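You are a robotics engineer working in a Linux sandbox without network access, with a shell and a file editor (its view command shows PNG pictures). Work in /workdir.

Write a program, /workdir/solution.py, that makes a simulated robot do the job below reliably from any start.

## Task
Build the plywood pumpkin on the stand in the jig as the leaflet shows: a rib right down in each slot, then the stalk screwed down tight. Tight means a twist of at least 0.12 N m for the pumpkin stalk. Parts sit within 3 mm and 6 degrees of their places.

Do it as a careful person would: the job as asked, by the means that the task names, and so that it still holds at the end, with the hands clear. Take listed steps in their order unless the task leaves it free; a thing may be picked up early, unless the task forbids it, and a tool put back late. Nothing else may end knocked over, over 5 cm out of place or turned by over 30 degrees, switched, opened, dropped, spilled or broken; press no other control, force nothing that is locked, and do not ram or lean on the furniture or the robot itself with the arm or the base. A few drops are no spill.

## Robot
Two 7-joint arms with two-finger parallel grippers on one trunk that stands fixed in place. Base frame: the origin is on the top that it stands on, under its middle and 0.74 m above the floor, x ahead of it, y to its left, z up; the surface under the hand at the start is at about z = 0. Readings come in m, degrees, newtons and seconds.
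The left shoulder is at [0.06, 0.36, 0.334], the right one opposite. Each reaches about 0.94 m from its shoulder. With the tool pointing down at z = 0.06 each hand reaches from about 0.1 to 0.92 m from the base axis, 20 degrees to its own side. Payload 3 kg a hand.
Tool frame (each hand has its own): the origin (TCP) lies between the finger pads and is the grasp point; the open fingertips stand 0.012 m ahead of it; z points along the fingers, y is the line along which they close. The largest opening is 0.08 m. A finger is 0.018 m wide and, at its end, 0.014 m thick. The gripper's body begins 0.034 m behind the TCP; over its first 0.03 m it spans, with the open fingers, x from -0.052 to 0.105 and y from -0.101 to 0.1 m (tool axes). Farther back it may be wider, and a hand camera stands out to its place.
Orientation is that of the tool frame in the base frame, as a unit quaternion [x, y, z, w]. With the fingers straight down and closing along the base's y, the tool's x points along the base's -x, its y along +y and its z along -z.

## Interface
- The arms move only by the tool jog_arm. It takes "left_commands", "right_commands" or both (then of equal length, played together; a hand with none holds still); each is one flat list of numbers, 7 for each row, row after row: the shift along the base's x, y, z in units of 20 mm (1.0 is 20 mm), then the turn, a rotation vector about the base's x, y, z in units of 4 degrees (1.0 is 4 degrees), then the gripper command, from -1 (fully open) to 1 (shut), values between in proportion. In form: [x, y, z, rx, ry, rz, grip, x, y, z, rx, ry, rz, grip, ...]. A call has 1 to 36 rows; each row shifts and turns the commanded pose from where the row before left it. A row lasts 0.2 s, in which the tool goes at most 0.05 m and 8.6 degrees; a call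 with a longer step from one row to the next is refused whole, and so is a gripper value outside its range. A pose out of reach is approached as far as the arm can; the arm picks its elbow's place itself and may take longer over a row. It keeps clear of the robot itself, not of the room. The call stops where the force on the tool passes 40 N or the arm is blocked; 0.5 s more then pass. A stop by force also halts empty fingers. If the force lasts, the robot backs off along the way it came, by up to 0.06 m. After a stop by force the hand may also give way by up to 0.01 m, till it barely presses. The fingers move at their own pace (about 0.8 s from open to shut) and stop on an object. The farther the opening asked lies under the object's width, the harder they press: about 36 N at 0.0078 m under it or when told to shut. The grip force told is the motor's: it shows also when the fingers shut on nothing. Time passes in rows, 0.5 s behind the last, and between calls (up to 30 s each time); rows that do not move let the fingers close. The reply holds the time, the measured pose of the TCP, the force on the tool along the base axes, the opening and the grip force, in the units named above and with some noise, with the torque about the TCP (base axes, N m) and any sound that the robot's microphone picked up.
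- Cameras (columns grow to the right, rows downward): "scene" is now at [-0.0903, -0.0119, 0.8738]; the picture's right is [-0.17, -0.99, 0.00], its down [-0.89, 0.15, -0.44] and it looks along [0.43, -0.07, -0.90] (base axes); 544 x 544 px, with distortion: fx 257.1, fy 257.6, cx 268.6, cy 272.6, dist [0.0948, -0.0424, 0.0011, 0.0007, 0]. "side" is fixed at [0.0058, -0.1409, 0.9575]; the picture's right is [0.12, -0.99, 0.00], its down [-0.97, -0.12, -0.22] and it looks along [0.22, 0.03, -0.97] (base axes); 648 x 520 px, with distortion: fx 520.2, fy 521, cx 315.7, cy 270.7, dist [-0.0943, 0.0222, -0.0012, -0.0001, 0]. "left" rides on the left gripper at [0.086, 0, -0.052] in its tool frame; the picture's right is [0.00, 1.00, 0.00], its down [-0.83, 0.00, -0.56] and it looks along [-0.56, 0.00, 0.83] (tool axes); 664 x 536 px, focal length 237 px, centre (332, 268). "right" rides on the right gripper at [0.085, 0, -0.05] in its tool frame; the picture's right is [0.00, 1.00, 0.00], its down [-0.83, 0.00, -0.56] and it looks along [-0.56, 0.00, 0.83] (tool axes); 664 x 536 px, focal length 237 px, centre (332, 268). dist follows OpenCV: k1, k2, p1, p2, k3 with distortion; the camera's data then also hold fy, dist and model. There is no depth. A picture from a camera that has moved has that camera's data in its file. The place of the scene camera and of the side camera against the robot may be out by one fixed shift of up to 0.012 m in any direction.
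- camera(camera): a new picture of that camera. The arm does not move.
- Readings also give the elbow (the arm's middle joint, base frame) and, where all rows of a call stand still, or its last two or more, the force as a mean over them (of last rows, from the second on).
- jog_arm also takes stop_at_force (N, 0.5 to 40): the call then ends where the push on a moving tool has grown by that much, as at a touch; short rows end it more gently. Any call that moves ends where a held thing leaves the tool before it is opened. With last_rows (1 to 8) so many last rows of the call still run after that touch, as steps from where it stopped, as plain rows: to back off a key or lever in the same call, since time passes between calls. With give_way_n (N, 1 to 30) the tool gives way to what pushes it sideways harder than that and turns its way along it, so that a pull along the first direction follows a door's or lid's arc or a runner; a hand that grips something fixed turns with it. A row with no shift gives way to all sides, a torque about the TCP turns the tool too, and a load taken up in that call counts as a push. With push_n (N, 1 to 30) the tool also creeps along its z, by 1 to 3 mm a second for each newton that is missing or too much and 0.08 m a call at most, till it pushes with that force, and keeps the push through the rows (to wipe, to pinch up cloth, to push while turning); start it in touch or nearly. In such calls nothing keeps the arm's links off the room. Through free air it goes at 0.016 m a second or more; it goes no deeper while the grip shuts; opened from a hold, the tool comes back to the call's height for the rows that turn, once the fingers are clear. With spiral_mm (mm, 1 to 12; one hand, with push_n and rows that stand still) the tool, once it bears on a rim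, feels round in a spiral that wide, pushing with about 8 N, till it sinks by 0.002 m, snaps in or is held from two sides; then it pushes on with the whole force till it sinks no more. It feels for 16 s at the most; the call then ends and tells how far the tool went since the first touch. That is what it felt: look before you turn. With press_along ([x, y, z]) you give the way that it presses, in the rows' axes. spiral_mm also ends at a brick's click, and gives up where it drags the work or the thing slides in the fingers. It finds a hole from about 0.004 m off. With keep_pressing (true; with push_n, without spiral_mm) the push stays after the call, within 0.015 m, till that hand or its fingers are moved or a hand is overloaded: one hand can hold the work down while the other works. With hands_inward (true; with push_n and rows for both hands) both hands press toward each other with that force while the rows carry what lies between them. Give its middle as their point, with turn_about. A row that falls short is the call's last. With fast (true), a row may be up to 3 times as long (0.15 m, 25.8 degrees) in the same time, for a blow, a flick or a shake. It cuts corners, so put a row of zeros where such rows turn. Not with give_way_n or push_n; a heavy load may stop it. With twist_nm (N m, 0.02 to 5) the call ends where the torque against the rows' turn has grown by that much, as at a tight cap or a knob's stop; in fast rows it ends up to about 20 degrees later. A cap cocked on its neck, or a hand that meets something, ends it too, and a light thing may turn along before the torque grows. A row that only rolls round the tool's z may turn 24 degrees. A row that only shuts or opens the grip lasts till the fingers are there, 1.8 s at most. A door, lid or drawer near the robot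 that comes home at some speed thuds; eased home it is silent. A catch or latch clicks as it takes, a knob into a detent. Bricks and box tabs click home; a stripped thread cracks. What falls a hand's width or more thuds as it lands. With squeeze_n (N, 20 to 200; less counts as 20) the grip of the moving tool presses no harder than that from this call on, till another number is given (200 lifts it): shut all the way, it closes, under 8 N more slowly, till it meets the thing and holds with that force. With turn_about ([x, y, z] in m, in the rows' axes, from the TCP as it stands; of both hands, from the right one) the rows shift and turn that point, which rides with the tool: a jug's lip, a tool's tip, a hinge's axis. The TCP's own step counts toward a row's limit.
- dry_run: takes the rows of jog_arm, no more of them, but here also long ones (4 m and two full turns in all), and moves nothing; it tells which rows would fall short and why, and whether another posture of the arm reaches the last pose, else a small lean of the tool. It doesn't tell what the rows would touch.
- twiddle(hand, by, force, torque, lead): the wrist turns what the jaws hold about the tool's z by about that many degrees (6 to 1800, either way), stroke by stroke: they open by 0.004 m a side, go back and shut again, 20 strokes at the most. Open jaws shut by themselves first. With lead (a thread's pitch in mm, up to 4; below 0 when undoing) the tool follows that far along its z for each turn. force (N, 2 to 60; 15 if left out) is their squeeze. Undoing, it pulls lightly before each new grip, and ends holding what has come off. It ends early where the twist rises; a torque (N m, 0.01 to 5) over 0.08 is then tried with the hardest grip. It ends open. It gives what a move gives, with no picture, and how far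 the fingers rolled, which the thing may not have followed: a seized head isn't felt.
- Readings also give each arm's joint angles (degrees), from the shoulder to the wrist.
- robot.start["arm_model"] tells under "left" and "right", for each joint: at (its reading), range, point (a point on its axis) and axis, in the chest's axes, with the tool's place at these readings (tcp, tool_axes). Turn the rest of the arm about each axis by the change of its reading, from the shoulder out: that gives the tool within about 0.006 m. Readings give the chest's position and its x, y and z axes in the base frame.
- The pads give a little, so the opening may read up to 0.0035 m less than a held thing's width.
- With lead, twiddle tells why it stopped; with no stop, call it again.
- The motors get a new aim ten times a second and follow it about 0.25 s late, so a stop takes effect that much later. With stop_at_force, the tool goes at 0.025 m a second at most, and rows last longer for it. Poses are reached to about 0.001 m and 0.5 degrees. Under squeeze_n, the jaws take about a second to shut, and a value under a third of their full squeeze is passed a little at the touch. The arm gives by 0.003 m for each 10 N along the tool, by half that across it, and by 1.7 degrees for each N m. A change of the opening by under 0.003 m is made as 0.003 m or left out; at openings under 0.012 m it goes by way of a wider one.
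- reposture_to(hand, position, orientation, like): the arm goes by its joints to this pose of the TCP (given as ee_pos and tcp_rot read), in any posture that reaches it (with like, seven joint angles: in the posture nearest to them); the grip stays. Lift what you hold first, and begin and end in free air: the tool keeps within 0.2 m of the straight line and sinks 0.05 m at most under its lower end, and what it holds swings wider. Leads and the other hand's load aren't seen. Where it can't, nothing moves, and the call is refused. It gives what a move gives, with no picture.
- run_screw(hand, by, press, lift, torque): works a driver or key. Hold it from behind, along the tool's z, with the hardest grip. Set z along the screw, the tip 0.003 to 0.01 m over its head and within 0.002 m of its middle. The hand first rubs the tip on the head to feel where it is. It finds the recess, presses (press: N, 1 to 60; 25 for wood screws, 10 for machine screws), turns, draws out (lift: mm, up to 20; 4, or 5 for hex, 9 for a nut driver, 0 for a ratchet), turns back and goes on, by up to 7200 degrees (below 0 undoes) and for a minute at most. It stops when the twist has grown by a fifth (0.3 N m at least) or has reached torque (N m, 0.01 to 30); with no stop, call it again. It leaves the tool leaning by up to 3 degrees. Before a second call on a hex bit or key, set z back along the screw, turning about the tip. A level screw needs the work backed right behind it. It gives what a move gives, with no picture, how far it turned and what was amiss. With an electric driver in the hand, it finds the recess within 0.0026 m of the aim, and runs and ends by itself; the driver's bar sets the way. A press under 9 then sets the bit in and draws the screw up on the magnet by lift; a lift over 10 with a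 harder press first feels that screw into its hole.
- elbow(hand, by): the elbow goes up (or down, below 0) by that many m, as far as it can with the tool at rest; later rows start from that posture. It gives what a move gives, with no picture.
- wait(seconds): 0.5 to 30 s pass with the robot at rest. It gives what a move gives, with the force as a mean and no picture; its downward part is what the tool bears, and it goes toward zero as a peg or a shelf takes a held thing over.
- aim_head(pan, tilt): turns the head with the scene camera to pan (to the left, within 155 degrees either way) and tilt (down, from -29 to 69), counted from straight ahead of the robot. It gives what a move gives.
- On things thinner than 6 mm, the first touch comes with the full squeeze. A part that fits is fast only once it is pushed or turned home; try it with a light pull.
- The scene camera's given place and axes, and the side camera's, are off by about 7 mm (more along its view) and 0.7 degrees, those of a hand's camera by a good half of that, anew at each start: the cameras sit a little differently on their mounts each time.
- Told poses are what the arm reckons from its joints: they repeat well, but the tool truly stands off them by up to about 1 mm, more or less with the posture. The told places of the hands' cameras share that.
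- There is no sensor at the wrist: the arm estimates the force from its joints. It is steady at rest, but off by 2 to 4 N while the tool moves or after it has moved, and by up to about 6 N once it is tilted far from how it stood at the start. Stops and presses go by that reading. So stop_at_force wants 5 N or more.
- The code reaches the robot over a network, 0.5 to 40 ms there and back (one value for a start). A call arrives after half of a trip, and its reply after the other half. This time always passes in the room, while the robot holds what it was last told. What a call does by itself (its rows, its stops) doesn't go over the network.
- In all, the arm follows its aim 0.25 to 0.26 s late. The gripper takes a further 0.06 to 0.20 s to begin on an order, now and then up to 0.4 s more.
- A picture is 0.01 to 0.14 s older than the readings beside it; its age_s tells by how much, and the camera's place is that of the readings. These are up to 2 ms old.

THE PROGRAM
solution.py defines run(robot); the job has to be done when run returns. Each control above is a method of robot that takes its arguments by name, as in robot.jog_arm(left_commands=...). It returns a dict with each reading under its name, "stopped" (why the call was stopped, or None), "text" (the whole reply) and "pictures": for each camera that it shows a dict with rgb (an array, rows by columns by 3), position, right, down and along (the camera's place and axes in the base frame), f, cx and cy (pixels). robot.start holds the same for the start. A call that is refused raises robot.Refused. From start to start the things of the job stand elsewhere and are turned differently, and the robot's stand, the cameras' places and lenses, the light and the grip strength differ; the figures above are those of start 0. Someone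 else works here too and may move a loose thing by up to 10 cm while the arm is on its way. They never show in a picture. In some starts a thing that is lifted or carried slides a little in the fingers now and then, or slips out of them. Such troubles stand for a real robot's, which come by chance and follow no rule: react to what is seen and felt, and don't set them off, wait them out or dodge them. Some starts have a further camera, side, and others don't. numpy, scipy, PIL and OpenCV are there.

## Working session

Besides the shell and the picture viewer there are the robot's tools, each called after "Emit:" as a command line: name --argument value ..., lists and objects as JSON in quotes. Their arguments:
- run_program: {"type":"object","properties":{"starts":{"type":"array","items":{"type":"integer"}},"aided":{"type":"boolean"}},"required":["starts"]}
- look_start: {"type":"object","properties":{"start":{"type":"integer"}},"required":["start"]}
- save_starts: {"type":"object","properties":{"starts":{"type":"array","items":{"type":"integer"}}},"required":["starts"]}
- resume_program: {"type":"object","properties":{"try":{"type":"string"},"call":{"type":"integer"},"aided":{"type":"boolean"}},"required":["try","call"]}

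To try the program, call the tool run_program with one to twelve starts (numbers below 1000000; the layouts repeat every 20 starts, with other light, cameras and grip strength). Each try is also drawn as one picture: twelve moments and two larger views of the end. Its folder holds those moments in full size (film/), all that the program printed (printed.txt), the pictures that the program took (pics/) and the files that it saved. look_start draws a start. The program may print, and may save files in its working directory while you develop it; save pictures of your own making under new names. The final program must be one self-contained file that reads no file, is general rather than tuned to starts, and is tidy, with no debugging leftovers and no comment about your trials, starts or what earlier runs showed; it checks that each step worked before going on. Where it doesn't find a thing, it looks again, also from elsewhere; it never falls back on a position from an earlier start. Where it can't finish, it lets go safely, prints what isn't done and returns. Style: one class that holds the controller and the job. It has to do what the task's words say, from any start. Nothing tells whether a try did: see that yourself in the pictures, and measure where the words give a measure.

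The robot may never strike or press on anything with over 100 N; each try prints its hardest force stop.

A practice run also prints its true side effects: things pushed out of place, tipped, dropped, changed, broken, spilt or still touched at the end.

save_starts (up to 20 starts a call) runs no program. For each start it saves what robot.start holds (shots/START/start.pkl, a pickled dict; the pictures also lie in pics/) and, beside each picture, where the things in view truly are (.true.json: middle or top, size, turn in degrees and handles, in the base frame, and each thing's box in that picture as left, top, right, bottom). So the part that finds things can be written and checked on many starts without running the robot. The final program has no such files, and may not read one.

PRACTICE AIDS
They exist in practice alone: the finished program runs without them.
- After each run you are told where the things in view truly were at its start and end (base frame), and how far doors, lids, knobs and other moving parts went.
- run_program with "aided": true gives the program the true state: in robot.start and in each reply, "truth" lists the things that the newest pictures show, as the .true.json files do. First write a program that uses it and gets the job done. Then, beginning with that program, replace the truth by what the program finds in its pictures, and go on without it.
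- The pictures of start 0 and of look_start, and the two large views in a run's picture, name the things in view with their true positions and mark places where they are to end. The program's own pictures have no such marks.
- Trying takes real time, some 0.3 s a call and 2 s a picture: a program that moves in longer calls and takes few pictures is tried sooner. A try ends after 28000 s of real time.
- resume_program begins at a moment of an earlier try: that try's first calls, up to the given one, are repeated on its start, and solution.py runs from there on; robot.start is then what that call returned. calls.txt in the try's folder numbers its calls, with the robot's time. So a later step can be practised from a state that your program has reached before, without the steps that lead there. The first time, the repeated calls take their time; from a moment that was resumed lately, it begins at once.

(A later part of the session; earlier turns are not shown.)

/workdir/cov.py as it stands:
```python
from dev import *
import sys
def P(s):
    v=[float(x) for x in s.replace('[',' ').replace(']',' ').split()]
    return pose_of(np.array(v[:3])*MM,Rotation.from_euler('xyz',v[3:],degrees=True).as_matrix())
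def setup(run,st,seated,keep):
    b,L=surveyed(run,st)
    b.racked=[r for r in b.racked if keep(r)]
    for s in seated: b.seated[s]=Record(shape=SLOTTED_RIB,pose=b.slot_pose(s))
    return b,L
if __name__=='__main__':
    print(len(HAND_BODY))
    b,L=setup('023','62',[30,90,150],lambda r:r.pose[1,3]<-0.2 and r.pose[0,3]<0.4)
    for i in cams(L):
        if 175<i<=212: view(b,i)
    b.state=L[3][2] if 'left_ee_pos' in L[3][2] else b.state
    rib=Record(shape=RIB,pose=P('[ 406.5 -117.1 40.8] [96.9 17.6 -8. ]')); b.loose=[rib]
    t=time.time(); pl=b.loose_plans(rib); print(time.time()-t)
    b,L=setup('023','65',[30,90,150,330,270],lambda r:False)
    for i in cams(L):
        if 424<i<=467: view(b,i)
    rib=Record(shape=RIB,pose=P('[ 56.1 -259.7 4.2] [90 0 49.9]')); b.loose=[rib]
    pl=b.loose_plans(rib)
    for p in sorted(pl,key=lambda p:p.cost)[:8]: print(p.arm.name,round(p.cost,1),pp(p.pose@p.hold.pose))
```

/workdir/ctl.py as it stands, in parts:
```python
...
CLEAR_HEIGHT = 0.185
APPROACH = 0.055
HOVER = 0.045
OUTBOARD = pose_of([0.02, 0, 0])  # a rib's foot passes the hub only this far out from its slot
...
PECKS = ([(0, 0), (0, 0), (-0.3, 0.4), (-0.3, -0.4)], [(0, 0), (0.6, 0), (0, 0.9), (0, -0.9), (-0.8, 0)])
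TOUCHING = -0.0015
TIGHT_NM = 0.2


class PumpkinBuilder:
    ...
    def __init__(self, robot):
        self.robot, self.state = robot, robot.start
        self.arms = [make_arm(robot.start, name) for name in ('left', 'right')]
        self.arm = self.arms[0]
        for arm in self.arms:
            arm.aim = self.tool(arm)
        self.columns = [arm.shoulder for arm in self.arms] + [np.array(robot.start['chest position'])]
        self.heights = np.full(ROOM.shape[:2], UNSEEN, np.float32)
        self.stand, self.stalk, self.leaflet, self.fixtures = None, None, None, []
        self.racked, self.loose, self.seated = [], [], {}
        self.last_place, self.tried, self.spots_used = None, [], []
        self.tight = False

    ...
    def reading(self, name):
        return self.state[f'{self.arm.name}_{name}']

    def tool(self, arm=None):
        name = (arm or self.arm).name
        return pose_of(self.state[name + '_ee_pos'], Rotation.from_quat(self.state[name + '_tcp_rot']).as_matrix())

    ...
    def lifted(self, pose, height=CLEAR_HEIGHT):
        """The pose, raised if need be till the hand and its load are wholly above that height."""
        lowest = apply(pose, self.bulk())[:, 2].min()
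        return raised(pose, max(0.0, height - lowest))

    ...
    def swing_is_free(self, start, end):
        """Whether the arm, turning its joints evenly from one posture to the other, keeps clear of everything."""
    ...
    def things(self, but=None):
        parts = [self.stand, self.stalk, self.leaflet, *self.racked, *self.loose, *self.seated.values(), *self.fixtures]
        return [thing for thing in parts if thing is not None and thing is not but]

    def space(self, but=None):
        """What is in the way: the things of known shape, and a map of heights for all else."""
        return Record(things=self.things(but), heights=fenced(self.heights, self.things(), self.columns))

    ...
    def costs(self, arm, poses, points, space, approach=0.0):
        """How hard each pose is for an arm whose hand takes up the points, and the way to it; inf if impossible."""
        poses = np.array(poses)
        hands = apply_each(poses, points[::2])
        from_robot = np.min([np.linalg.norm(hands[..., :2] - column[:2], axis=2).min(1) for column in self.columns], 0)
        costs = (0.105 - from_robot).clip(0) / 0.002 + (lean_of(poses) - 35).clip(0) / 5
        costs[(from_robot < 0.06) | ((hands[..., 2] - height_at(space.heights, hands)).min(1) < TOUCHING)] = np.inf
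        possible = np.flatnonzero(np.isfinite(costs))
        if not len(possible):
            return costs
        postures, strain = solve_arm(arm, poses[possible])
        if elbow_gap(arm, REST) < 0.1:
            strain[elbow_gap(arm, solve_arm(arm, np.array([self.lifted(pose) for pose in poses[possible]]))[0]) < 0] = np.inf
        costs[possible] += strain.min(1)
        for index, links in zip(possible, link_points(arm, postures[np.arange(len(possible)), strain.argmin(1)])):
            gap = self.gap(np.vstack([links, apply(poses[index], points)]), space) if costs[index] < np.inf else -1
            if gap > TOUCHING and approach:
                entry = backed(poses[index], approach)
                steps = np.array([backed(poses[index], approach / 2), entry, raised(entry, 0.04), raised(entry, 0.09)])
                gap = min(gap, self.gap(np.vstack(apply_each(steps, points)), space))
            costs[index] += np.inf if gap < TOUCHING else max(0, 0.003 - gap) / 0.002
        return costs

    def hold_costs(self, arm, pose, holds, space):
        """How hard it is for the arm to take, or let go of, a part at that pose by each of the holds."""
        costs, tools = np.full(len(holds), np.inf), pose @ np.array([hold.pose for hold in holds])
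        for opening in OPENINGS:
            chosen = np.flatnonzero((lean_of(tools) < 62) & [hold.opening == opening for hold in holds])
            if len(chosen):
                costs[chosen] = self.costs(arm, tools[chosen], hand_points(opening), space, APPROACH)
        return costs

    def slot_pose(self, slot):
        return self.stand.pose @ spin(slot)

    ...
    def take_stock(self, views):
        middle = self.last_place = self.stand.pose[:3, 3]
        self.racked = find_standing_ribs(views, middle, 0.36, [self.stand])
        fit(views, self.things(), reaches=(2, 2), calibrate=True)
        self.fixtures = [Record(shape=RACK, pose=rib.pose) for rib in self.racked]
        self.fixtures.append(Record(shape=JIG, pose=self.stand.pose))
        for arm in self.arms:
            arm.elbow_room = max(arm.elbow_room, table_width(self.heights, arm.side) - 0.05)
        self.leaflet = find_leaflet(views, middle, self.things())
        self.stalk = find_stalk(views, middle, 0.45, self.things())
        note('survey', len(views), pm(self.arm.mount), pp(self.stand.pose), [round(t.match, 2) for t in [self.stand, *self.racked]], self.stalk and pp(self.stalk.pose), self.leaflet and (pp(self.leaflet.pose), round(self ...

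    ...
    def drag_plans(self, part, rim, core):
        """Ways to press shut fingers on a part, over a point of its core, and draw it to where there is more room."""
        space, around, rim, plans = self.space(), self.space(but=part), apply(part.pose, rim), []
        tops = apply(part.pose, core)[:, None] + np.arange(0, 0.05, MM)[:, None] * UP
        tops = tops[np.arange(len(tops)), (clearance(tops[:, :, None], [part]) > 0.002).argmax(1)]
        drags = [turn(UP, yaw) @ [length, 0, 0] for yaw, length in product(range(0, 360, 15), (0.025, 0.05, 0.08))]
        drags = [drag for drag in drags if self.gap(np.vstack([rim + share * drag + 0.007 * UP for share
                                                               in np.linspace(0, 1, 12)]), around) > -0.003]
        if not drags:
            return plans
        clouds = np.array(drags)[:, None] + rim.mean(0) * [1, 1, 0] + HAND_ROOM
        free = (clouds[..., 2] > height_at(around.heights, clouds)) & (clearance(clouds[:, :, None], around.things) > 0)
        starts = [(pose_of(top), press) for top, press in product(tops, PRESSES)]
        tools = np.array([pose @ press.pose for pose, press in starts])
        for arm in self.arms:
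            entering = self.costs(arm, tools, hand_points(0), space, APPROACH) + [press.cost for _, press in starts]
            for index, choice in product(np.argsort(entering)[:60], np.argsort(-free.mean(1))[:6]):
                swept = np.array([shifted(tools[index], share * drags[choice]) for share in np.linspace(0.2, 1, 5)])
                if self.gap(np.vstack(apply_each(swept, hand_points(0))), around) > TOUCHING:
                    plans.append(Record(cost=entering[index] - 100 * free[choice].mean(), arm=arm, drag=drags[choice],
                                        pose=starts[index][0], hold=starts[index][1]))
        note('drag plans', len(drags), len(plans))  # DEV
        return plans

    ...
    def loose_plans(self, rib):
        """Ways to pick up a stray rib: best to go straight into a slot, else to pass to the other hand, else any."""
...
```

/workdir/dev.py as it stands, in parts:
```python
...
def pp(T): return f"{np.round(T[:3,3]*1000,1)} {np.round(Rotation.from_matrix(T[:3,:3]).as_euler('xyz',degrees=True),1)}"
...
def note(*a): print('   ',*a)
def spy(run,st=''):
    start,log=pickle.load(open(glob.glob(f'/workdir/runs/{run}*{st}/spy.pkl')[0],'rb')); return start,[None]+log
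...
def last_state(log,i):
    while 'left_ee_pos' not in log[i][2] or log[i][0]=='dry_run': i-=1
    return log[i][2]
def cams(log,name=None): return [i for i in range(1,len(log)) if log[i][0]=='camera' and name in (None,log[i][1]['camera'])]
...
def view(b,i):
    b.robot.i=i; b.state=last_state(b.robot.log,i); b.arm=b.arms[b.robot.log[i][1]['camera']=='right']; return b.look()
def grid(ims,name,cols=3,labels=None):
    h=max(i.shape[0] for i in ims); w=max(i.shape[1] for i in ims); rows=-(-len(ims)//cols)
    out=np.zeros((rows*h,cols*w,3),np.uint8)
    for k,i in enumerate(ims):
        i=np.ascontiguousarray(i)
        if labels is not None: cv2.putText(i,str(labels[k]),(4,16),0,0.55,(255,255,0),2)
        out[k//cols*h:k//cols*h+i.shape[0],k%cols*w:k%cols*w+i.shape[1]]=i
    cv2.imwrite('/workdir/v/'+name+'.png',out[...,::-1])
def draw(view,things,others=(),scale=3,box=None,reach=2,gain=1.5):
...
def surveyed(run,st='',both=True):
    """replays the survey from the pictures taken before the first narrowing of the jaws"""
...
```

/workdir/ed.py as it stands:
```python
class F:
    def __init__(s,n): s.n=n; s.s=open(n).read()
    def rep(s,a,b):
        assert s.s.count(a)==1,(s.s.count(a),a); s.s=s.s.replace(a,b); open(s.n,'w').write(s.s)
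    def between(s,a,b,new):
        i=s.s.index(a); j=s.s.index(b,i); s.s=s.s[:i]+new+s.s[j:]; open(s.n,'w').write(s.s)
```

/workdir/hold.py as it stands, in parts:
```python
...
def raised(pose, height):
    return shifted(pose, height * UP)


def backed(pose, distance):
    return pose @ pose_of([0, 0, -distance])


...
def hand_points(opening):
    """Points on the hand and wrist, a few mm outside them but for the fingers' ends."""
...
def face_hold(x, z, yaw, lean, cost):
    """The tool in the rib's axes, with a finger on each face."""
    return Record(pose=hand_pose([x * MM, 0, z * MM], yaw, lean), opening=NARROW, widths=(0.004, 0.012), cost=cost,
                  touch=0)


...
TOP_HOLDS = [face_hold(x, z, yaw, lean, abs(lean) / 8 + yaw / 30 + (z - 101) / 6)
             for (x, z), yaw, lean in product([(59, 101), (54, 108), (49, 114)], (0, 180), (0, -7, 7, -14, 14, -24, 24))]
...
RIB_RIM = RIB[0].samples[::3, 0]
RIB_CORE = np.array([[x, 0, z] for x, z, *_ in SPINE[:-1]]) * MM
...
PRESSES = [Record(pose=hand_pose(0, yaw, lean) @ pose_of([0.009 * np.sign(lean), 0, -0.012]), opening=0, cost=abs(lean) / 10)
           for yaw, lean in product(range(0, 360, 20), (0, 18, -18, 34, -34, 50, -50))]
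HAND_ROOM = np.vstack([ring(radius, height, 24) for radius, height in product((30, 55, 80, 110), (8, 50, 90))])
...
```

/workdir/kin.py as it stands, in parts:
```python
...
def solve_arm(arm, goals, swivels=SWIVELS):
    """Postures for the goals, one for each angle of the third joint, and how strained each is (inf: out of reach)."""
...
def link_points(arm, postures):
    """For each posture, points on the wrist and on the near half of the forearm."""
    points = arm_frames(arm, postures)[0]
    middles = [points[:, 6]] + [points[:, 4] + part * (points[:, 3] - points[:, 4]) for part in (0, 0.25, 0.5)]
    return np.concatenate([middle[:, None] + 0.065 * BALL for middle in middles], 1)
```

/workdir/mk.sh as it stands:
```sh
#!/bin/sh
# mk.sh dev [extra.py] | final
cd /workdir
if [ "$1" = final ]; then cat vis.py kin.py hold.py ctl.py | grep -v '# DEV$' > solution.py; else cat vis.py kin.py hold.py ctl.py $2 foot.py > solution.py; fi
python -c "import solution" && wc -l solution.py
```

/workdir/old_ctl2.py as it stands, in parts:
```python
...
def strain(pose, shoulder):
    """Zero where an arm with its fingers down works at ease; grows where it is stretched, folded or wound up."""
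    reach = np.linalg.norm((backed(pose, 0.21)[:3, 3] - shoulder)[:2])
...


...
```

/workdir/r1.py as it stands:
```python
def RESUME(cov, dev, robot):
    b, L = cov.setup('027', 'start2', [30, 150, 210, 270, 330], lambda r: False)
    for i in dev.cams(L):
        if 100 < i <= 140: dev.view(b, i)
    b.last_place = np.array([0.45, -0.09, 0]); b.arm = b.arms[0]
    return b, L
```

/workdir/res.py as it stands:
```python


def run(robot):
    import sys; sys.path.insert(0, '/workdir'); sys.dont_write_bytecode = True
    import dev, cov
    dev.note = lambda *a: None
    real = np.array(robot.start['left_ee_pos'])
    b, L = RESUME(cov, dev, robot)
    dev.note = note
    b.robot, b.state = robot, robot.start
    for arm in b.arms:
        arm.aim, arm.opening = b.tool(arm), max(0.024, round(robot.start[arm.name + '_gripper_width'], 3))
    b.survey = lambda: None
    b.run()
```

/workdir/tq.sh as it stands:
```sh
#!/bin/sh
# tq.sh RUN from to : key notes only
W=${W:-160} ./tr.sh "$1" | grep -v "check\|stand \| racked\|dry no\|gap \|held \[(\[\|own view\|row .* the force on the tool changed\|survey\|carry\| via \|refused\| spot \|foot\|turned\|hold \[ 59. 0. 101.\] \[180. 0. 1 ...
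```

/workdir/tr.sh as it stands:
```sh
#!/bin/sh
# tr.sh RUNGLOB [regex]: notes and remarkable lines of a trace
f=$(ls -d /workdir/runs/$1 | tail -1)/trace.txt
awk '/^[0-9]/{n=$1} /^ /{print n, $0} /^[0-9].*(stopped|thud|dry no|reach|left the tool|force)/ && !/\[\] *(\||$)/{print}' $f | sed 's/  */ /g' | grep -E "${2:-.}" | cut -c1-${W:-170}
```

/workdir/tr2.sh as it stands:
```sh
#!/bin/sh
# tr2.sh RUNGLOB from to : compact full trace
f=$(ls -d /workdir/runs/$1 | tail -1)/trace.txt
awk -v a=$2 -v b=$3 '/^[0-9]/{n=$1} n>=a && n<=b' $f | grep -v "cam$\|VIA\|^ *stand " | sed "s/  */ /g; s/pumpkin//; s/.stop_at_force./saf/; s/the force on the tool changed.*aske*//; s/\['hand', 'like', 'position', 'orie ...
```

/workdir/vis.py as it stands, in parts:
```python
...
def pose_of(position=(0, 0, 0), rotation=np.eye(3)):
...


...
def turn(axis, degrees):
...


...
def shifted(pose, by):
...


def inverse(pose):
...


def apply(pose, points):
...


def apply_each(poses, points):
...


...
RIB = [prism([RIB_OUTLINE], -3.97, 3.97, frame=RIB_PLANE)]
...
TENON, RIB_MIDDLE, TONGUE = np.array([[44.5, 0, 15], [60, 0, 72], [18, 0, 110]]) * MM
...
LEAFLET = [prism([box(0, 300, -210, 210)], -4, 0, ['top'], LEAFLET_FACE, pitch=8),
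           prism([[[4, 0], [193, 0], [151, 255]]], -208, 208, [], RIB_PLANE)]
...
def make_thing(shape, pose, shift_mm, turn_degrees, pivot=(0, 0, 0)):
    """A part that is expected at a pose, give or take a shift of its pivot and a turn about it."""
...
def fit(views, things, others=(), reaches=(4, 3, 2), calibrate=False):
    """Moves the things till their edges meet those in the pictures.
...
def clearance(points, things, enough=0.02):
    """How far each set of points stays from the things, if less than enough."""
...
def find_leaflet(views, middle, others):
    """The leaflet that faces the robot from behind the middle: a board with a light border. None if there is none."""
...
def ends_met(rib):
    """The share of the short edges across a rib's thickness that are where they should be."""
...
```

```bash
cd /workdir && python - <<'E'
from ed import F
h=F('hold.py')
h.rep("(0, 18, -18, 34, -34, 50, -50))]","(0, 18, -18, 34, -34, 48, 62))]")
c=F('ctl.py')
c.between('''        for index, links in zip(possible''','''    def hold_costs''','''        soft = [thing for thing in space.things if thing is self.leaflet]
        firm = Record(things=[self.leaflet_limit if thing is self.leaflet else thing for thing in space.things],
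                      heights=space.heights)
        for index, links in zip(possible, link_points(arm, postures[np.arange(len(possible)), strain.argmin(1)])):
            taken = np.vstack([links, apply(poses[index], points)])
            gap = self.gap(taken, firm) if costs[index] < np.inf else -1
            if gap > TOUCHING and approach:
                entry = backed(poses[index], approach)
                steps = np.array([backed(poses[index], approach / 2), entry, raised(entry, 0.04), raised(entry, 0.09)])
                taken = np.vstack([taken, *apply_each(steps, points)])
                gap = self.gap(taken, firm)
            brushing = (0.003 - clearance(taken, soft)).clip(0) / 0.0008 if gap > TOUCHING else np.inf
            costs[index] += max(0, 0.003 - gap) / 0.002 + brushing
        return costs

''')
c.rep("self.stand, self.stalk, self.leaflet, self.fixtures = None, None, None, []","self.stand, self.stalk, self.leaflet, self.leaflet_limit, self.fixtures = None, None, None, None, []")
c.rep('''        self.leaflet = find_leaflet(views, middle, self.things())
''','''        self.leaflet = find_leaflet(views, middle, self.things())
        self.leaflet_limit = self.leaflet and Record(shape=LEAFLET, pose=self.leaflet.pose @ pose_of([BRUSH, 0, 0]))
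''')
c.rep("TOUCHING = -0.0015\n","TOUCHING = -0.0015\nBRUSH = 0.02  # how far a hand may push the light leaflet back to get at a dropped part\n")
c.between('''        for arm in self.arms:
            entering''','''        note('drag plans\'''','''        for arm in self.arms:
            entering = self.costs(arm, tools, hand_points(0), space, APPROACH) + [press.cost for _, press in starts]
            for choice in np.argsort(-free.mean(1))[:8]:
                chosen, shares = np.argsort(entering)[:30], (1 / 3, 2 / 3, 1)
                swept = [shifted(tools[index], share * drags[choice]) for index in chosen for share in shares]
                costs = entering[chosen] + self.costs(arm, swept, hand_points(0), around).reshape(-1, len(shares)).max(1)
                plans += [Record(cost=cost - 100 * free[choice].mean(), arm=arm, drag=drags[choice],
                                 pose=starts[index][0], hold=starts[index][1]) for index, cost in zip(chosen, costs)]
''')
c.rep("note('drag plans', len(drags), len(plans))","note('drag plans', len(drags), np.round(sorted(p.cost for p in plans if p.cost < np.inf)[:4], 1))")
E
cat > t1.py <<'E'
from why import *
def show(b,pl):
    for p in sorted(pl,key=lambda p:p.cost)[:3]: print(p.arm.name,round(p.cost,1),pp(p.pose@p.hold.pose),p.hold.opening,np.round(getattr(p,'drag',0),3))
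for seated,keep in (([30,150,210,270,330],lambda r:False),([],lambda r:r.pose[1,3]<-0.2 or r.pose[0,3]<0.4)):
    b,L=setup('027','start2',seated,keep)
    for i in cams(L):
        if 100<i<=140: view(b,i)
    rib=Record(shape=RIB,pose=P('[ 416.5 -172.8 25.1] [-93.2 11. 13. ]')); b.loose=[rib]
    t=time.time(); show(b,b.loose_plans(rib)); print(time.time()-t)
    t=time.time(); show(b,b.drag_plans(rib,RIB_RIM,RIB_CORE)); print(time.time()-t)
E
python t1.py 2>&1 | grep -v "^    [^d]" | cut -c1-200
```

```text
4.236861944198608
    drag plans 6 [-68.2 -67.5 -65.  -65. ]
right -68.2 [446.4 -53.4  30. ] [180. -34. -60.] 0 [0.   0.05 0.  ]
right -67.5 [446.4 -53.4  30. ] [180. -34. -60.] 0 [-0.013  0.048  0.   ]
left -65.0 [441.5 -54.4  29.2] [-180.  -18. -160.] 0 [0.   0.05 0.  ]
16.349117755889893
7.1104161739349365
    drag plans 8 [-77.8 -77.6 -77.6 -77.6]
left -77.8 [463.1 -61.7  27.9] [180.  18. 180.] 0 [0.   0.05 0.  ]
left -77.6 [471.2 -74.2  27.7] [180.  18. 180.] 0 [0.   0.05 0.  ]
left -77.6 [432.  -53.4  29.5] [180.   0. 180.] 0 [-0.013  0.048  0.   ]
17.465707778930664
```

```bash
cd /workdir && cat res.py r1.py > x.py; ./mk.sh dev x.py
```

```text
2095 solution.py
```

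Emit:
resume_program --try "027_start2" --call 452 --aided true

```text
start 2: the program ran to its end; ended at 1158 s after 395 calls; force stops 0; side effects: none; picture: runs/029_start2/film.png
truly, at the start (base frame, m): pumpkin rib middle [0.3, 0.051, 0.067], turned 90.0 degrees; pumpkin rib middle [0.365, 0.051, 0.067], turned 90.0 degrees; pumpkin rib middle [0.43, 0.051, 0.067], turned 90.0 degrees; pumpkin rib middle [0.3, -0.321, 0.067], turned -90.0 degrees; pumpkin rib middle [0.365, -0.321, 0.067], turned -90.0 degrees; pumpkin rib middle [0.43, -0.321, 0.067], turned -90.0 degrees; pumpkin stalk middle [0.176, -0.257, 0.021], turned -142.0 degrees; pumpkin leaflet middle [0.589, -0.212, 0.133], turned -86.0 degrees; slotted oak stand middle [0.365, -0.135, 0.064], turned -90.0 degrees; bow-tie wedge middle [0.395, 0.2, 0.007], turned -20.0 degrees
truly, at the end (base frame, m): pumpkin rib middle [0.321, -0.11, 0.067], turned 150.0 degrees; pumpkin rib middle [0.408, -0.109, 0.067], turned 31.0 degrees; pumpkin rib middle [0.365, -0.084, 0.067], turned 90.0 degrees; pumpkin rib middle [0.322, -0.16, 0.067], turned -149.0 degrees; pumpkin rib middle [0.366, -0.185, 0.067], turned -89.0 degrees; pumpkin rib middle [0.409, -0.159, 0.067], turned -29.0 degrees; pumpkin stalk middle [0.365, -0.135, 0.139], turned 72.0 degrees
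Done: six ribs are down in their slots and the stalk is tight.
-0.3809 FOUND DRAG FOUND LAYDOWN FOUND LAYDOWN FOUND pecks 1
```

```bash
cd /workdir && ./tq.sh 029_start2 0 330 | grep -v "leaflet\|firm"; grep -A4 DRAG runs/029_start2/trace.txt | cut -c1-200
```

```text
36 FOUND [ 416.2 -172.7 25.3] [-92.8 11.4 13. ] [ 0.455 -0.091 0.01 ] 0.82 1.31
36 loose plans 0 []
36 drag plans 6 [-67.3 -66.3 -64.6 -64.6]
42 plan right -67.3 hold [ 0.4 -0.7 15. ] [180. -34. -60.] 0 lean 34 [50.2, 25.1, -0.1, 126.4, -42.7, 50.3, -35.7]
84 FOUND [ 413.3 -153.5 22.1] [-96.1 4.8 12.2] [ 0.454 -0.073 0.01 ] 0.8 1.29
84 loose plans 2 [43.6 44.6]
90 plan right 43.6 hold [ 45.1 -11.5 113. ] [ 90. 0. -158.] 0.036 lean 27 [36.8, 33.5, 1.8, 110.6, 6.0, 63.0, 23.2]
91 pre ('[ 0.1 -0.7 0. ] [-0.1 -0.3 -0.6]', 0.9)
98 edge held ('[10.8 3.3 -3.3] [ 1.8 -4.5 1.1]', 0.81)
98 LAYDOWN
104 put down [142.1 75.7 4. ] [-90. 0. 4.8] lean 21 0.7
143 FOUND [142.8 75.8 3.9] [-90. -0. 4.5] [0.195 0.151 0.004] 0.8 1.3
143 loose plans 322 [18. 18.3 18.3 18.9]
148 plan right 18.0 hold [ 74. -10.6 71.1] [ 0. 78. 90.] 0.036 lean 12 [56.9, 23.7, 14.1, 138.8, -3.1, 7.3, -22.3]
149 pre ('[-0.7 -0.3 -0.4] [-0.1 -0.2 0.1]', 0.86)
156 edge held ('[0.5 0.1 0.7] [ 0.2 0.5 -0.2]', 0.79)
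164 edge held ('[-0.3 0. 0.3] [0. 0.3 0. ]', 0.77)
164 meet right [342.3 85.6 124.6] [-51. -0.4 -0.5] 16.5 taker [ 54. 0. 108.] [180. 0. 180.]
189 LAYDOWN
198 put down [623.4 160.3 -3.2] [-50. -0.1 120.1] lean 50 18.2
239 FOUND [623.5 155.9 3.5] [-89.9 -0. 119.4] [0.533 0.171 0.004] 0.85 1.35
239 loose plans 255 [18. 18.3 18.3 18.6]
244 plan left 18.0 hold [ 74. -10.6 71.1] [ 0. 78. 90.] 0.036 lean 12 [16.9, 23.5, 1.1, 129.6, 14.7, 36.0, -145.3]
245 pre ('[ 0.3 -0.8 -0.6] [-0.1 -0.1 0. ]', 0.89)
252 edge held ('[-0.5 0.5 1.6] [-0. 1.2 0. ]', 0.8)
260 edge held ('[ 0.5 -0.1 -0.6] [-0.1 -0.6 -0.1]', 0.83)
260 meet left [427.6 195.3 102.4] [ -51.3 -30.4 -179.5] 16.6 taker [ 54. 0. 108.] [180. 0. 180.]
315 stalk at [ 175.7 -257.4 -0.2] [ 0. 0. -20.7] 0.87
327 plan left 12.6 hold [ 0. 0. 30.] [180. 12. -60.] 0.044 lean 12 [45.4, 37.1, 31.5, 115.0, -14.9, 28.3, -55.8]
328 stalk near ('[ 175.8 -256.8 0. ] [ 0. -0.1 -30.1]', 0.93)
    DRAG [0.   0.05 0.  ] [-0.4 -0.2  0.2] [ 0.  -0.3 -0.1] stopped in row 5 (right hand): the force on the tool changed by as much as was asked; the commanded pose now lies on the row's line, as far 
46 jogr t604.5 [446.4  -5.   22.3] w0.0 F[2.9, -6.8, 6.5] ['push_n', 'press_along'] [] | rib [46 35 44] z[-0.002, 0.025] y12.0 t96
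47 jogr t607.6 [430.9  23.1  73.7] w0.0 F[1.7, -0.7, 1.8] ['stop_at_force'] [] 
50 jogr t609.2 [430.2  23.8 200. ] w0.0 F[0.9, -0.4, 0.8] [] [] 
51 repr t611.4 [ 359.2 -159.9  330.1] w0.0 F[0.0, 0.6, -0.3] ['hand', 'like', 'position', 'orientation'] [] 
```

```bash
cd /workdir && for s in 65 67 3 19; do echo == $s; ./tq.sh 027_start$s | grep -B4 -A1 "LAYDOWN" | grep -v "leaflet\|firm"; done
```

```text
== 65
276 BACKOFF
308 BACKOFF
340 BACKOFF
372 BACKOFF
373 LAYDOWN
379 put down [157.1 227.5 10.1] [ -52.9 15.1 -108.5] lean 50 16.5
== 67
314 FOUND [ 364.9 -244.8 -34.7] [ 0. -64.6 -89.9] [ 0.365 -0.206 0.048] 0.9 1.39
314 loose plans 28 [16.2 16.3 16.4 16.5]
319 plan left 16.2 hold [73. 0. 85.] [ 0. -90. 0.] 0.024 lean 25 [51.5, 50.4, 20.0, 74.3, -24.7, 83.0, -13.2]
320 pre ('[ 1.2 -0.4 1. ] [ 0. -0.1 0.1]', 0.95)
326 LAYDOWN
332 put down [120. 191.2 13. ] [-89.8 -39.9 -90. ] lean 50 16.8
== 3
325 loose plans 18 [16.2 16.2 16.4 16.4]
330 plan left 16.2 hold [44.5 0. 25. ] [ 0. 75. 0.] 0.024 lean 21 [50.4, 44.9, 18.9, 81.9, -22.0, 76.0, -14.1]
331 pre ('[-1.7 -0.2 -1. ] [-0. -0.3 0.1]', 0.94)
345 meet left [400.3 231.4 172.8] [ -0.3 52.5 -90.2] 17.9 taker [ 59. 0. 101.] [180. 0. 180.]
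371 LAYDOWN
380 put down [106.1 96.2 -3. ] [50. 0.1 89.8] lean 50 16.9
== 19
335 STAGES
344 plan left 34.1 hold [73.2 10.6 84.1] [-48. -72.4 136.6] 0.036 lean 12 [53.5, 33.5, 18.2, 117.1, 3.8, 29.4, 94.1]
345 pre ('[ 0.4 0. -0.2] [-0.2 -0.1 0.1]', 0.85)
352 edge held ('[-0.3 -0.2 1.6] [-0.1 0.7 0.2]', 0.92)
352 LAYDOWN
358 put down [120.8 -35.1 4. ] [90. 0. 14.] lean 12 0.8
```

```bash
cd /workdir && W=190 ./tr2.sh 029_start2 172 190 | grep -v " dry no"; echo; W=190 ./tr2.sh 027_start3 352 372| grep -v " dry no"; echo;  W=190 ./tr2.sh 027_start2 326 357| grep -v " dry no" | tail -22
```

```text
172 jogl [396.7 168.8 192.9] w24 F[1.3, 1.6, 0.5] [saf] | rib [ 4 -1 40] z[0.128, 0.207] y0.0 t51
173 jogl [396.7 168.8 192.9] w079 F[1.6, 1.5, 1.0] | rib [ 4 0 41] z[0.128, 0.207] y0.0 t51
174 jogr [415.6 133.1 177.9] w365 F[0.8, -2.1, -1.7] 
175 jogr [414.9 39.8 253.3] w365 F[-0.5, -1.1, -4.0] 
176 repr [ 386.8 -360.9 763.9] w365 F[1.1, 0.1, -0.4]  
 held [([[-0.0, -0.4, -0.0], [-0.0, -0.3, -0.0]], 0.9, 0.92), ([[-0.2, -0.4, 0.4], [-0.5, -0.3, 0.4]], 0.95, 0.92)]
 carry by travel
 held [([[-0.0, -0.0, -0.0], [-0.0, -0.0, -0.0]], 0.9, 0.92), ([[-0.2, -0.0, 0.5], [-0.4, 0.0, 0.4]], 0.95, 0.92)]
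 carry by travel
 held [([[-0.0, 0.0, -0.0], [-0.0, 0.0, -0.0]], 0.9, 0.92), ([[-0.2, 0.0, 0.5], [-0.4, 0.0, 0.4]], 0.95, 0.92)]
 carry by travel
 held [([[-0.0, -0.0, 0.0], [-0.0, 0.0, -0.0]], 0.9, 0.92), ([[-0.2, 0.0, 0.5], [-0.4, 0.0, 0.4]], 0.95, 0.92)]
 carry by travel
 LAYDOWN

352 jogr [399.7 111.7 190.9] w241 F[-0.5, -0.6, 0.4] [saf] | rib [ 7 0 38] z[0.108, 0.238] y-90.0 t53
353 jogr [400.9 115.7 188.2] w241 F[0.0, -1.2, 0.3] [saf] | rib [ 6 -1 33] z[0.108, 0.238] y-90.0 t53
354 jogr [400.8 115.7 188.2] w081 F[-0.7, -1.2, 0.0] | rib [ 6 0 33] z[0.108, 0.238] y-90.0 t53
355 jogl [400.2 184.4 153.2] w241 F[1.5, -4.1, 0.3] | rib [-39 0 18] z[0.108, 0.238] y-90.0 t53
356 jogl [400. 280. 225.9] w241 F[-1.0, -3.6, 0.7] 
357 jogl [399.9 280.3 254.5] w241 F[0.8, -2.0, 1.5] 
358 repl [387.2 360.2 763.8] w241 F[1.5, -1.7, -0.3]  
 held [([[-0.0, 0.3, 0.0], [0.0, 0.3, 0.0]], 0.7, 0.0), ([[0.9, 0.3, 1.3], [1.7, 0.5, 1.5]], 0.92, 0.89)]
 carry by travel
 held [([[0.0, 0.0, 0.0], [0.0, 0.0, 0.0]], 0.91, 0.89), ([[0.0, -0.0, -0.0], [0.0, 0.0, -0.0]], 0.91, 0.89)]
 carry by travel
 held [([[0.0, 0.0, -0.0], [0.0, -0.0, 0.0]], 0.91, 0.89), ([[-0.0, 0.0, -0.1], [0.0, -0.0, -0.0]], 0.91, 0.89)]
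 carry by travel
 held [([[0.0, -0.0, -0.0], [-0.0, 0.0, -0.0]], 0.91, 0.89), ([[0.0, -0.0, -0.0], [0.0, 0.0, -0.0]], 0.91, 0.89)]
 carry by travel
 LAYDOWN

329 repl [ 430.4 -330.5 197.3] w24 F[0.4, 1.8, 0.1]  
331 jogl [ 430.4 -330.2 156.2] w24 F[3.2, 0.9, -0.1] | rib [ 9 0 89] z[0.009, 0.125] y-90.0 t0
 plan left 148.9 hold [ 59. 0. 101.] [180. 0. 180.] 0.024 lean 0 [60.6, 57.3, 2.1, 55.4, -1.9, 67.7, -27.5]
 racked [ 0.2 -0.4 0.1] [-0.1 0.1 -0. ] 0.95 0.92
333 jogl [ 430.2 -330.1 156. ] w24 F[2.8, 1.5, -0.2] | rib [ 9 0 89] z[0.009, 0.125] y-90.0 t0
334 jogl [ 430.2 -330.9 105.3] w24 F[2.1, 0.0, -1.1] [saf] | rib [10 0 38] z[0.009, 0.125] y-90.0 t0
335 jogl [ 430.3 -331.1 100.9] w24 F[0.9, 1.7, -0.6] [saf] | rib [10 0 34] z[0.009, 0.125] y-90.0 t0
336 jogl [ 430.3 -330.9 100.8] w079 F[2.3, 1.4, -0.3] | rib [10 0 34] z[0.009, 0.125] y-90.0 t0
 racked [-0.3 -0.1 0.2] [-0.2 0. -0. ] 0.92 0.92
338 jogl [ 429.9 -330.7 145.8] w079 F[1.8, 0.8, -3.2] | rib [10 -1 34] z[0.054, 0.17] y-90.0 t0
 held [([[-0.0, -0.0, 0.0], [-0.0, 0.0, 0.0]], 0.89, 0.85), ([[-0.1, -0.0, 0.1], [-0.4, 0.0, 0.1]], 0.91, 0.92)]
 held [([[-0.0, 0.0, 0.0], [-0.0, 0.0, 0.0]], 0.9, 0.92), ([[-0.1, 0.0, 0.1], [-0.4, 0.0, 0.0]], 0.92, 0.92)]
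 carry by travel
 held [([[-0.0, -0.0, 0.0], [-0.0, 0.0, 0.0]], 0.88, 0.92), ([[-0.0, -0.0, 0.1], [-0.4, 0.0, -0.0]], 0.9, 0.92)]
 carry by travel
 held [([[-0.0, -0.0, 0.0], [-0.0, -0.0, 0.0]], 0.9, 0.85), ([[-0.0, -0.0, 0.1], [-0.4, 0.0, 0.0]], 0.92, 0.92)]
 carry by travel
 held [([[-0.0, -0.0, 0.0], [-0.0, -0.0, 0.0]], 0.9, 0.92), ([[-0.0, -0.0, 0.1], [-0.4, 0.0, -0.0]], 0.92, 0.92)]
 carry by travel
 held [([[-0.0, 0.0, 0.0], [-0.0, 0.0, 0.0]], 0.89, 0.92), ([[-0.0, 0.0, 0.1], [-0.4, 0.0, -0.0]], 0.91, 0.92)]
 carry by travel
 LAYDOWN
```

```bash
cd /workdir && sed -n '/^177 /,/^181 /p' runs/029_start2/trace.txt | cut -c1-260; echo; sed -n '/^359 /,/^363 /p' runs/027_start3/trace.txt | cut -c1-260; echo;  sed -n '/^340 /,/^344 /p' runs/027_start2/trace.txt | cut -c1-260; python - <<'E'
from dev import *
for r,s,I in (('029','start2',(178,179)),('027','start3',(360,361)),('027','start2',(341,342,343))):
    st,L=spy(r,s)
    for i in I: print(i,L[i][0],L[i][2]['text'][:300].replace('\n',' '))
E
```

```text
177 cam
    held [([[-0.0, -0.4, -0.0], [-0.0, -0.3, -0.0]], 0.9, 0.92), ([[-0.2, -0.4, 0.4], [-0.5, -0.3, 0.4]], 0.95, 0.92)]
    carry by travel
181 cam

359 cam
    held [([[-0.0, 0.3, 0.0], [0.0, 0.3, 0.0]], 0.7, 0.0), ([[0.9, 0.3, 1.3], [1.7, 0.5, 1.5]], 0.92, 0.89)]
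    carry by travel
363 cam

340 cam
    held [([[-0.0, 0.0, 0.0], [-0.0, 0.0, 0.0]], 0.9, 0.92), ([[-0.1, 0.0, 0.1], [-0.4, 0.0, 0.0]], 0.92, 0.92)]
    carry by travel
344 cam
178 dry_run every row is in reach
179 dry_run every row is in reach
360 dry_run every row is in reach
361 dry_run right hand would fall short: row 1 (row 1: joint 7 at its end (1 is at the shoulder); short by 0.122 m and 30.0 degrees; another posture of the arm reaches the last pose)
341 dry_run every row is in reach
342 dry_run every row is in reach
343 dry_run every row is in reach
```

```bash
cd /workdir && cat > t1.py <<'E'
from why import *
for run,st,i,arm,seated,keep,slots,hold in (('027','start2',340,0,[30,150,210,270],lambda r:False,(330,),TOP_HOLDS[0]),('027','start3',359,1,[30,90,150,330,270],lambda r:False,(210,),face_hold(59,101,0,0,0))):
    b,L=setup(run,st,seated,keep)
    b.state=last_state(L,i); b.arm=b.arms[arm]; b.arm.held=inverse(hold.pose); b.arm.rim=RIB_RIM
    print([l for l in open(glob.glob(f'runs/{run}_{st}/trace.txt')[0]) if 'check' in l and float(l.split()[-2])>0.6][:0])
    for slot in slots:
        goal=b.slot_pose(slot); hover=raised(goal,HOVER)
        goals=[b.lifted(hover @ OUTBOARD @ hold.pose, 0.135), hover @ OUTBOARD @ hold.pose, goal @ hold.pose]
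        for height in (CLEAR_HEIGHT,0.3):
            above=b.lifted(goals[0],height)
            po,strain=solve_arm(b.arm,np.array([above,*goals])); print(slot,pp(above)); print(strain.round(1)); 
            k=strain.max(0).argmin(); print(po[:,k].round(), b.swing_is_free(np.array(b.reading('joint angles')),po[0,k]), b.reading('joint angles'))
E
python t1.py 2>&1 | grep -v "^    [^d]" | cut -c1-200; grep "check" runs/027_start3/trace.txt | awk '$(NF-1)>0.6{print $2}' | head -6 | xargs;  grep "check" runs/027_start2/trace.txt | awk '$(NF-1)>0.6{print $2}' | head -6 | xargs
```

```text
[]
330 [ 433.6 -174.9  276.4] [-180.     0.1  150.1]
[[0.2 0.2 0.8 1.4 0.9 3.8]
 [0.2 0.2 0.8 1.4 0.9 4.8]
 [0.2 0.2 0.8 1.4 1.4 6.4]
 [0.2 0.2 0.8 1.5 2.  7.4]]
[[ 55.  21.   0.  99.   0.  60.  25.]
 [ 55.  24.   0. 102.   0.  54.  25.]
 [ 55.  31.   0. 104.   0.  45.  25.]
 [ 56.  33.   0. 108.   0.  39.  26.]] True [60.2, 57.6, 2.8, 56.4, -2.2, 65.9, -27.4]
330 [ 433.6 -174.9  391.4] [-180.     0.1  150.1]
[[0.2 0.2 0.8 1.4 0.9 2.6]
 [0.2 0.2 0.8 1.4 0.9 4.8]
 [0.2 0.2 0.8 1.4 1.4 6.4]
 [0.2 0.2 0.8 1.5 2.  7.4]]
[[ 55.  17.   0.  87.   0.  76.  25.]
 [ 55.  24.   0. 102.   0.  54.  25.]
 [ 55.  31.   0. 104.   0.  45.  25.]
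 [ 56.  33.   0. 108.   0.  39.  26.]] True [60.2, 57.6, 2.8, 56.4, -2.2, 65.9, -27.4]
[]
210 [ 296.3 -174.2  276.4] [180.   -0.   29.7]
[[inf 3.5 2.8 inf inf inf]
 [inf 3.9 3.4 inf inf inf]
 [inf inf inf inf inf inf]
 [2.9 2.9 3.3 3.8 3.5 4. ]]
[[  38.  -43.    0.  166.   -0.   57. -172.]
 [  38.  -37.    0.  170.   -0.   47. -172.]
 [  38.  -21.    0.  174.   -0.   27. -172.]
 [  38.   -6.    0.  170.   -0.   15. -172.]] True [26.7, 14.6, 25.6, 130.1, 103.7, 26.4, 43.8]
210 [ 296.3 -174.2  391.4] [180.   -0.   29.7]
[[inf 1.1 inf inf inf inf]
 [inf 3.9 3.4 inf inf inf]
 [inf inf inf inf inf inf]
 [2.9 2.9 3.3 3.8 3.5 4. ]]
[[  38.  -48.    0.  151.   -0.   77. -172.]
 [  38.  -37.    0.  170.   -0.   47. -172.]
 [  38.  -21.    0.  174.   -0.   27. -172.]
 [  38.   -6.    0.  170.   -0.   15. -172.]] True [26.7, 14.6, 25.6, 130.1, 103.7, 26.4, 43.8]
30 150 90 330 210 270
150 210 270 30 330
```

```bash
cd /workdir && sed -i "s/lambda r:False,(330,),TOP_HOLDS\[0\]),.*):/lambda r:False,(90,30,),TOP_HOLDS[0]),):/; s/\[30,150,210,270\]/[150,210,270]/" t1.py && python t1.py 2>&1 | grep -v "^    [^d]" | cut -c1-200 | head -10; W=170 ./tr2.sh 027_start65 215 277 "gap|held|FOUND|plan|meet|SHOWN|own|pre|firm" | head -30
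```

```text
[]
90 [365.  -56.5 276.4] [-180.    -0.1  -89.9]
[[inf inf inf inf inf inf]
 [inf inf inf inf inf inf]
 [inf inf 2.9 1.4 inf inf]
 [inf 2.7 0.9 1.4 inf 7.7]]
[[  54.   -2.    0.  129.    0.   52. -216.]
 [  54.    3.    0.  132.    0.   45. -216.]
 [  54.   12.    0.  134.    0.   34. -216.]
 [  55.   20.    0.  131.    0.   29. -215.]] True [60.2, 57.6, 2.8, 56.4, -2.2, 65.9, -27.4]
 plan right 19.8 hold [72. -9. 57.5] [-90. -78. -0.] 0.036 lean 0 [-5.8, 12.4, 1.1, 152.9, -0.9, 14.7, -72.4]
 pre ('[0.4 0.1 0.2] [ 0.2 -0.1 -0.1]', 0.88)
 edge held ('[ 1.3 0. -2.2] [ 0. -1.5 0. ]', 0.9)
 edge held ('[-0.1 0. -0. ] [-0. 0.1 0.1]', 0.81)
 meet right [ 349.8 -130.6 231.2] [-47.4 16.7 17.9] 25.4 taker [ 49. 0. 114.] [180. -24. -0.]
 held [([[-0.0, -0.5, 0.0], [-0.0, -0.3, 0.0]], 0.84, 0.8), ([[0.0, -0.5, 0.1], [-0.1, -0.3, 0.1]], 0.84, 0.8)]
 held [([[0.0, -0.2, 0.0], [0.0, 0.0, -0.0]], 0.92, 0.8), ([[0.2, -0.2, 0.7], [0.3, -0.0, 0.7]], 0.89, 0.8)]
 held [([[0.0, -0.1, 0.0], [0.0, -0.1, 0.0]], 0.93, 0.8), ([[0.0, -0.1, 0.3], [0.2, -0.1, 0.3]], 0.93, 0.8)]
 gap 12.9 [[0.2, -0.7], [0.4, -0.3]]
 gap 13.2 [[-0.0, 0.4], [0.1, 0.0]]
 gap 13.1 [[-0.6, 1.0], [-0.4, 0.6]]
 gap 12.3 [[1.0, -0.1], [0.2, 0.1]]
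 held [([[0.0, -0.0, 0.0], [0.0, -0.0, 0.0]], 0.92, 0.8), ([[-0.0, -0.0, 0.3], [0.1, -0.1, 0.3]], 0.92, 0.8)]
 gap 13.2 [[0.1, -0.5], [0.1, -0.4]]
 gap 13.0 [[-0.1, -0.1], [-0.1, 0.1]]
 gap 13.1 [[0.0, 0.5], [0.2, 0.8]]
 gap 13.2 [[-0.5, -0.4], [-0.2, -0.6]]
 gap 13.2 [[-0.1, 0.5], [-0.6, 0.3]]
```

```bash
cd /workdir && sed -n '/ meet right \[ 349.8/,/BACKOFF/p' runs/027_start65/trace.txt | grep -v "dry" | cut -c1-200 | awk '/cam/{print} /jog/{l=$0} /gap/{if(n++<2)print l}'; cat > t1.py <<'E'
from why import *
b,L=surveyed('027','start65')
i=int(sys.argv[1]); v=view(b,i)
hold=face_hold(49,114,180,-24,0).pose
exp=v.tool@inverse(hold)
for k in range(i,i+1): print([ (t['centre'],t['foot_top_z'],t['yaw'],t['tilt']) for t in last_state(L,k)['truth'] if 'rib' in t['name'] and t['foot_top_z'][0]>0.03])
ims=[]
for a in (-2,0,2):
    r=make_thing(RIB,exp@pose_of(inverse(inverse(hold))[:3,3],turn([0,1,0],a))@pose_of(-hold[:3,3]),[1.5,0.5,1.5],[0.5,1,0.5],hold[:3,3]); fit([v],[r],b.things(),reaches=(5,3,2,2)); print(pp(r.pose),r.match,ends_met(r),np.round(apply(r.pose,[TENON,[0.0497,0,0.067]])*1000,1).tolist())
grid([draw(v,[r],scale=2,box=(200,0,480,445))],'a',1)
E
```

```text
245 cam
253 cam
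255 cam
257 jogl t291.9 [ 406.9 -159.8  125.9] w0.0081 F[-1.7, -2.3, -1.5] ['stop_at_force'] ['row 7 : the force on the tool changed by as much as was aske'] | rib [-18   0  42] z[0.021, 0.138] y-30.0 t1
259 jogl t294.7 [ 406.8 -159.5  126.2] w0.0081 F[0.6, -1.8, -2.3] ['stop_at_force'] ['row 7 : the force on the tool changed by as much as was aske'] | rib [-19   0  42] z[0.021, 0.138] y-30.0 t1
265 cam
```

```bash
cd /workdir && python t1.py 255 | grep -v "^    "; sed -n '/ meet right \[ 349.8/,/BACKOFF/p' runs/027_start65/trace.txt | grep " stand"; python - <<'E'
from dev import *
st,L=spy('027','start65')
for i in (254,257): print([ (t['name'],t['centre'],t['foot_top_z'],t['yaw'],t['tilt']) for t in L[i][2]['truth'] if ('rib' in t['name'] and t['foot_top_z'][0]>0.015) or 'stand' in t['name']])
E
```

```text
[([0.407, -0.16, 0.112], [0.054, 0.17], -30.0, 1)]
[ 454.8 -187.2   47.5] [  0.6 -49.8 -30.6] 0.25080097734604806 0.0 [[469.6, -196.1, 91.2], [438.0, -178.0, 128.7]]
[ 451.3 -185.2   45.3] [  0.5 -47.8 -30.4] 0.25980089542184803 0.0 [[467.5, -194.8, 88.4], [437.1, -177.5, 127.2]]
[ 447.8 -183.1   43.7] [  0.5 -45.8 -30.5] 0.272586180689221 0.0 [[465.2, -193.5, 86.0], [436.0, -176.9, 126.0]]
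    stand [-0.1  0.6 -0.1] [-0.   0.   0.2] 0.96 106
    stand [-0.2  0.2 -0.1] [-0. -0. -0.] 0.91 118
[('pumpkin rib', [0.407, -0.16, 0.112], [0.054, 0.17], -30.0, 1), ('slotted oak stand', [0.365, -0.135, 0.064], [0.0, 0.127], -90.0, 0)]
[('pumpkin rib', [0.408, -0.16, 0.08], [0.021, 0.138], -30.0, 1), ('slotted oak stand', [0.365, -0.135, 0.064], [0.0, 0.127], -90.0, 0)]
```

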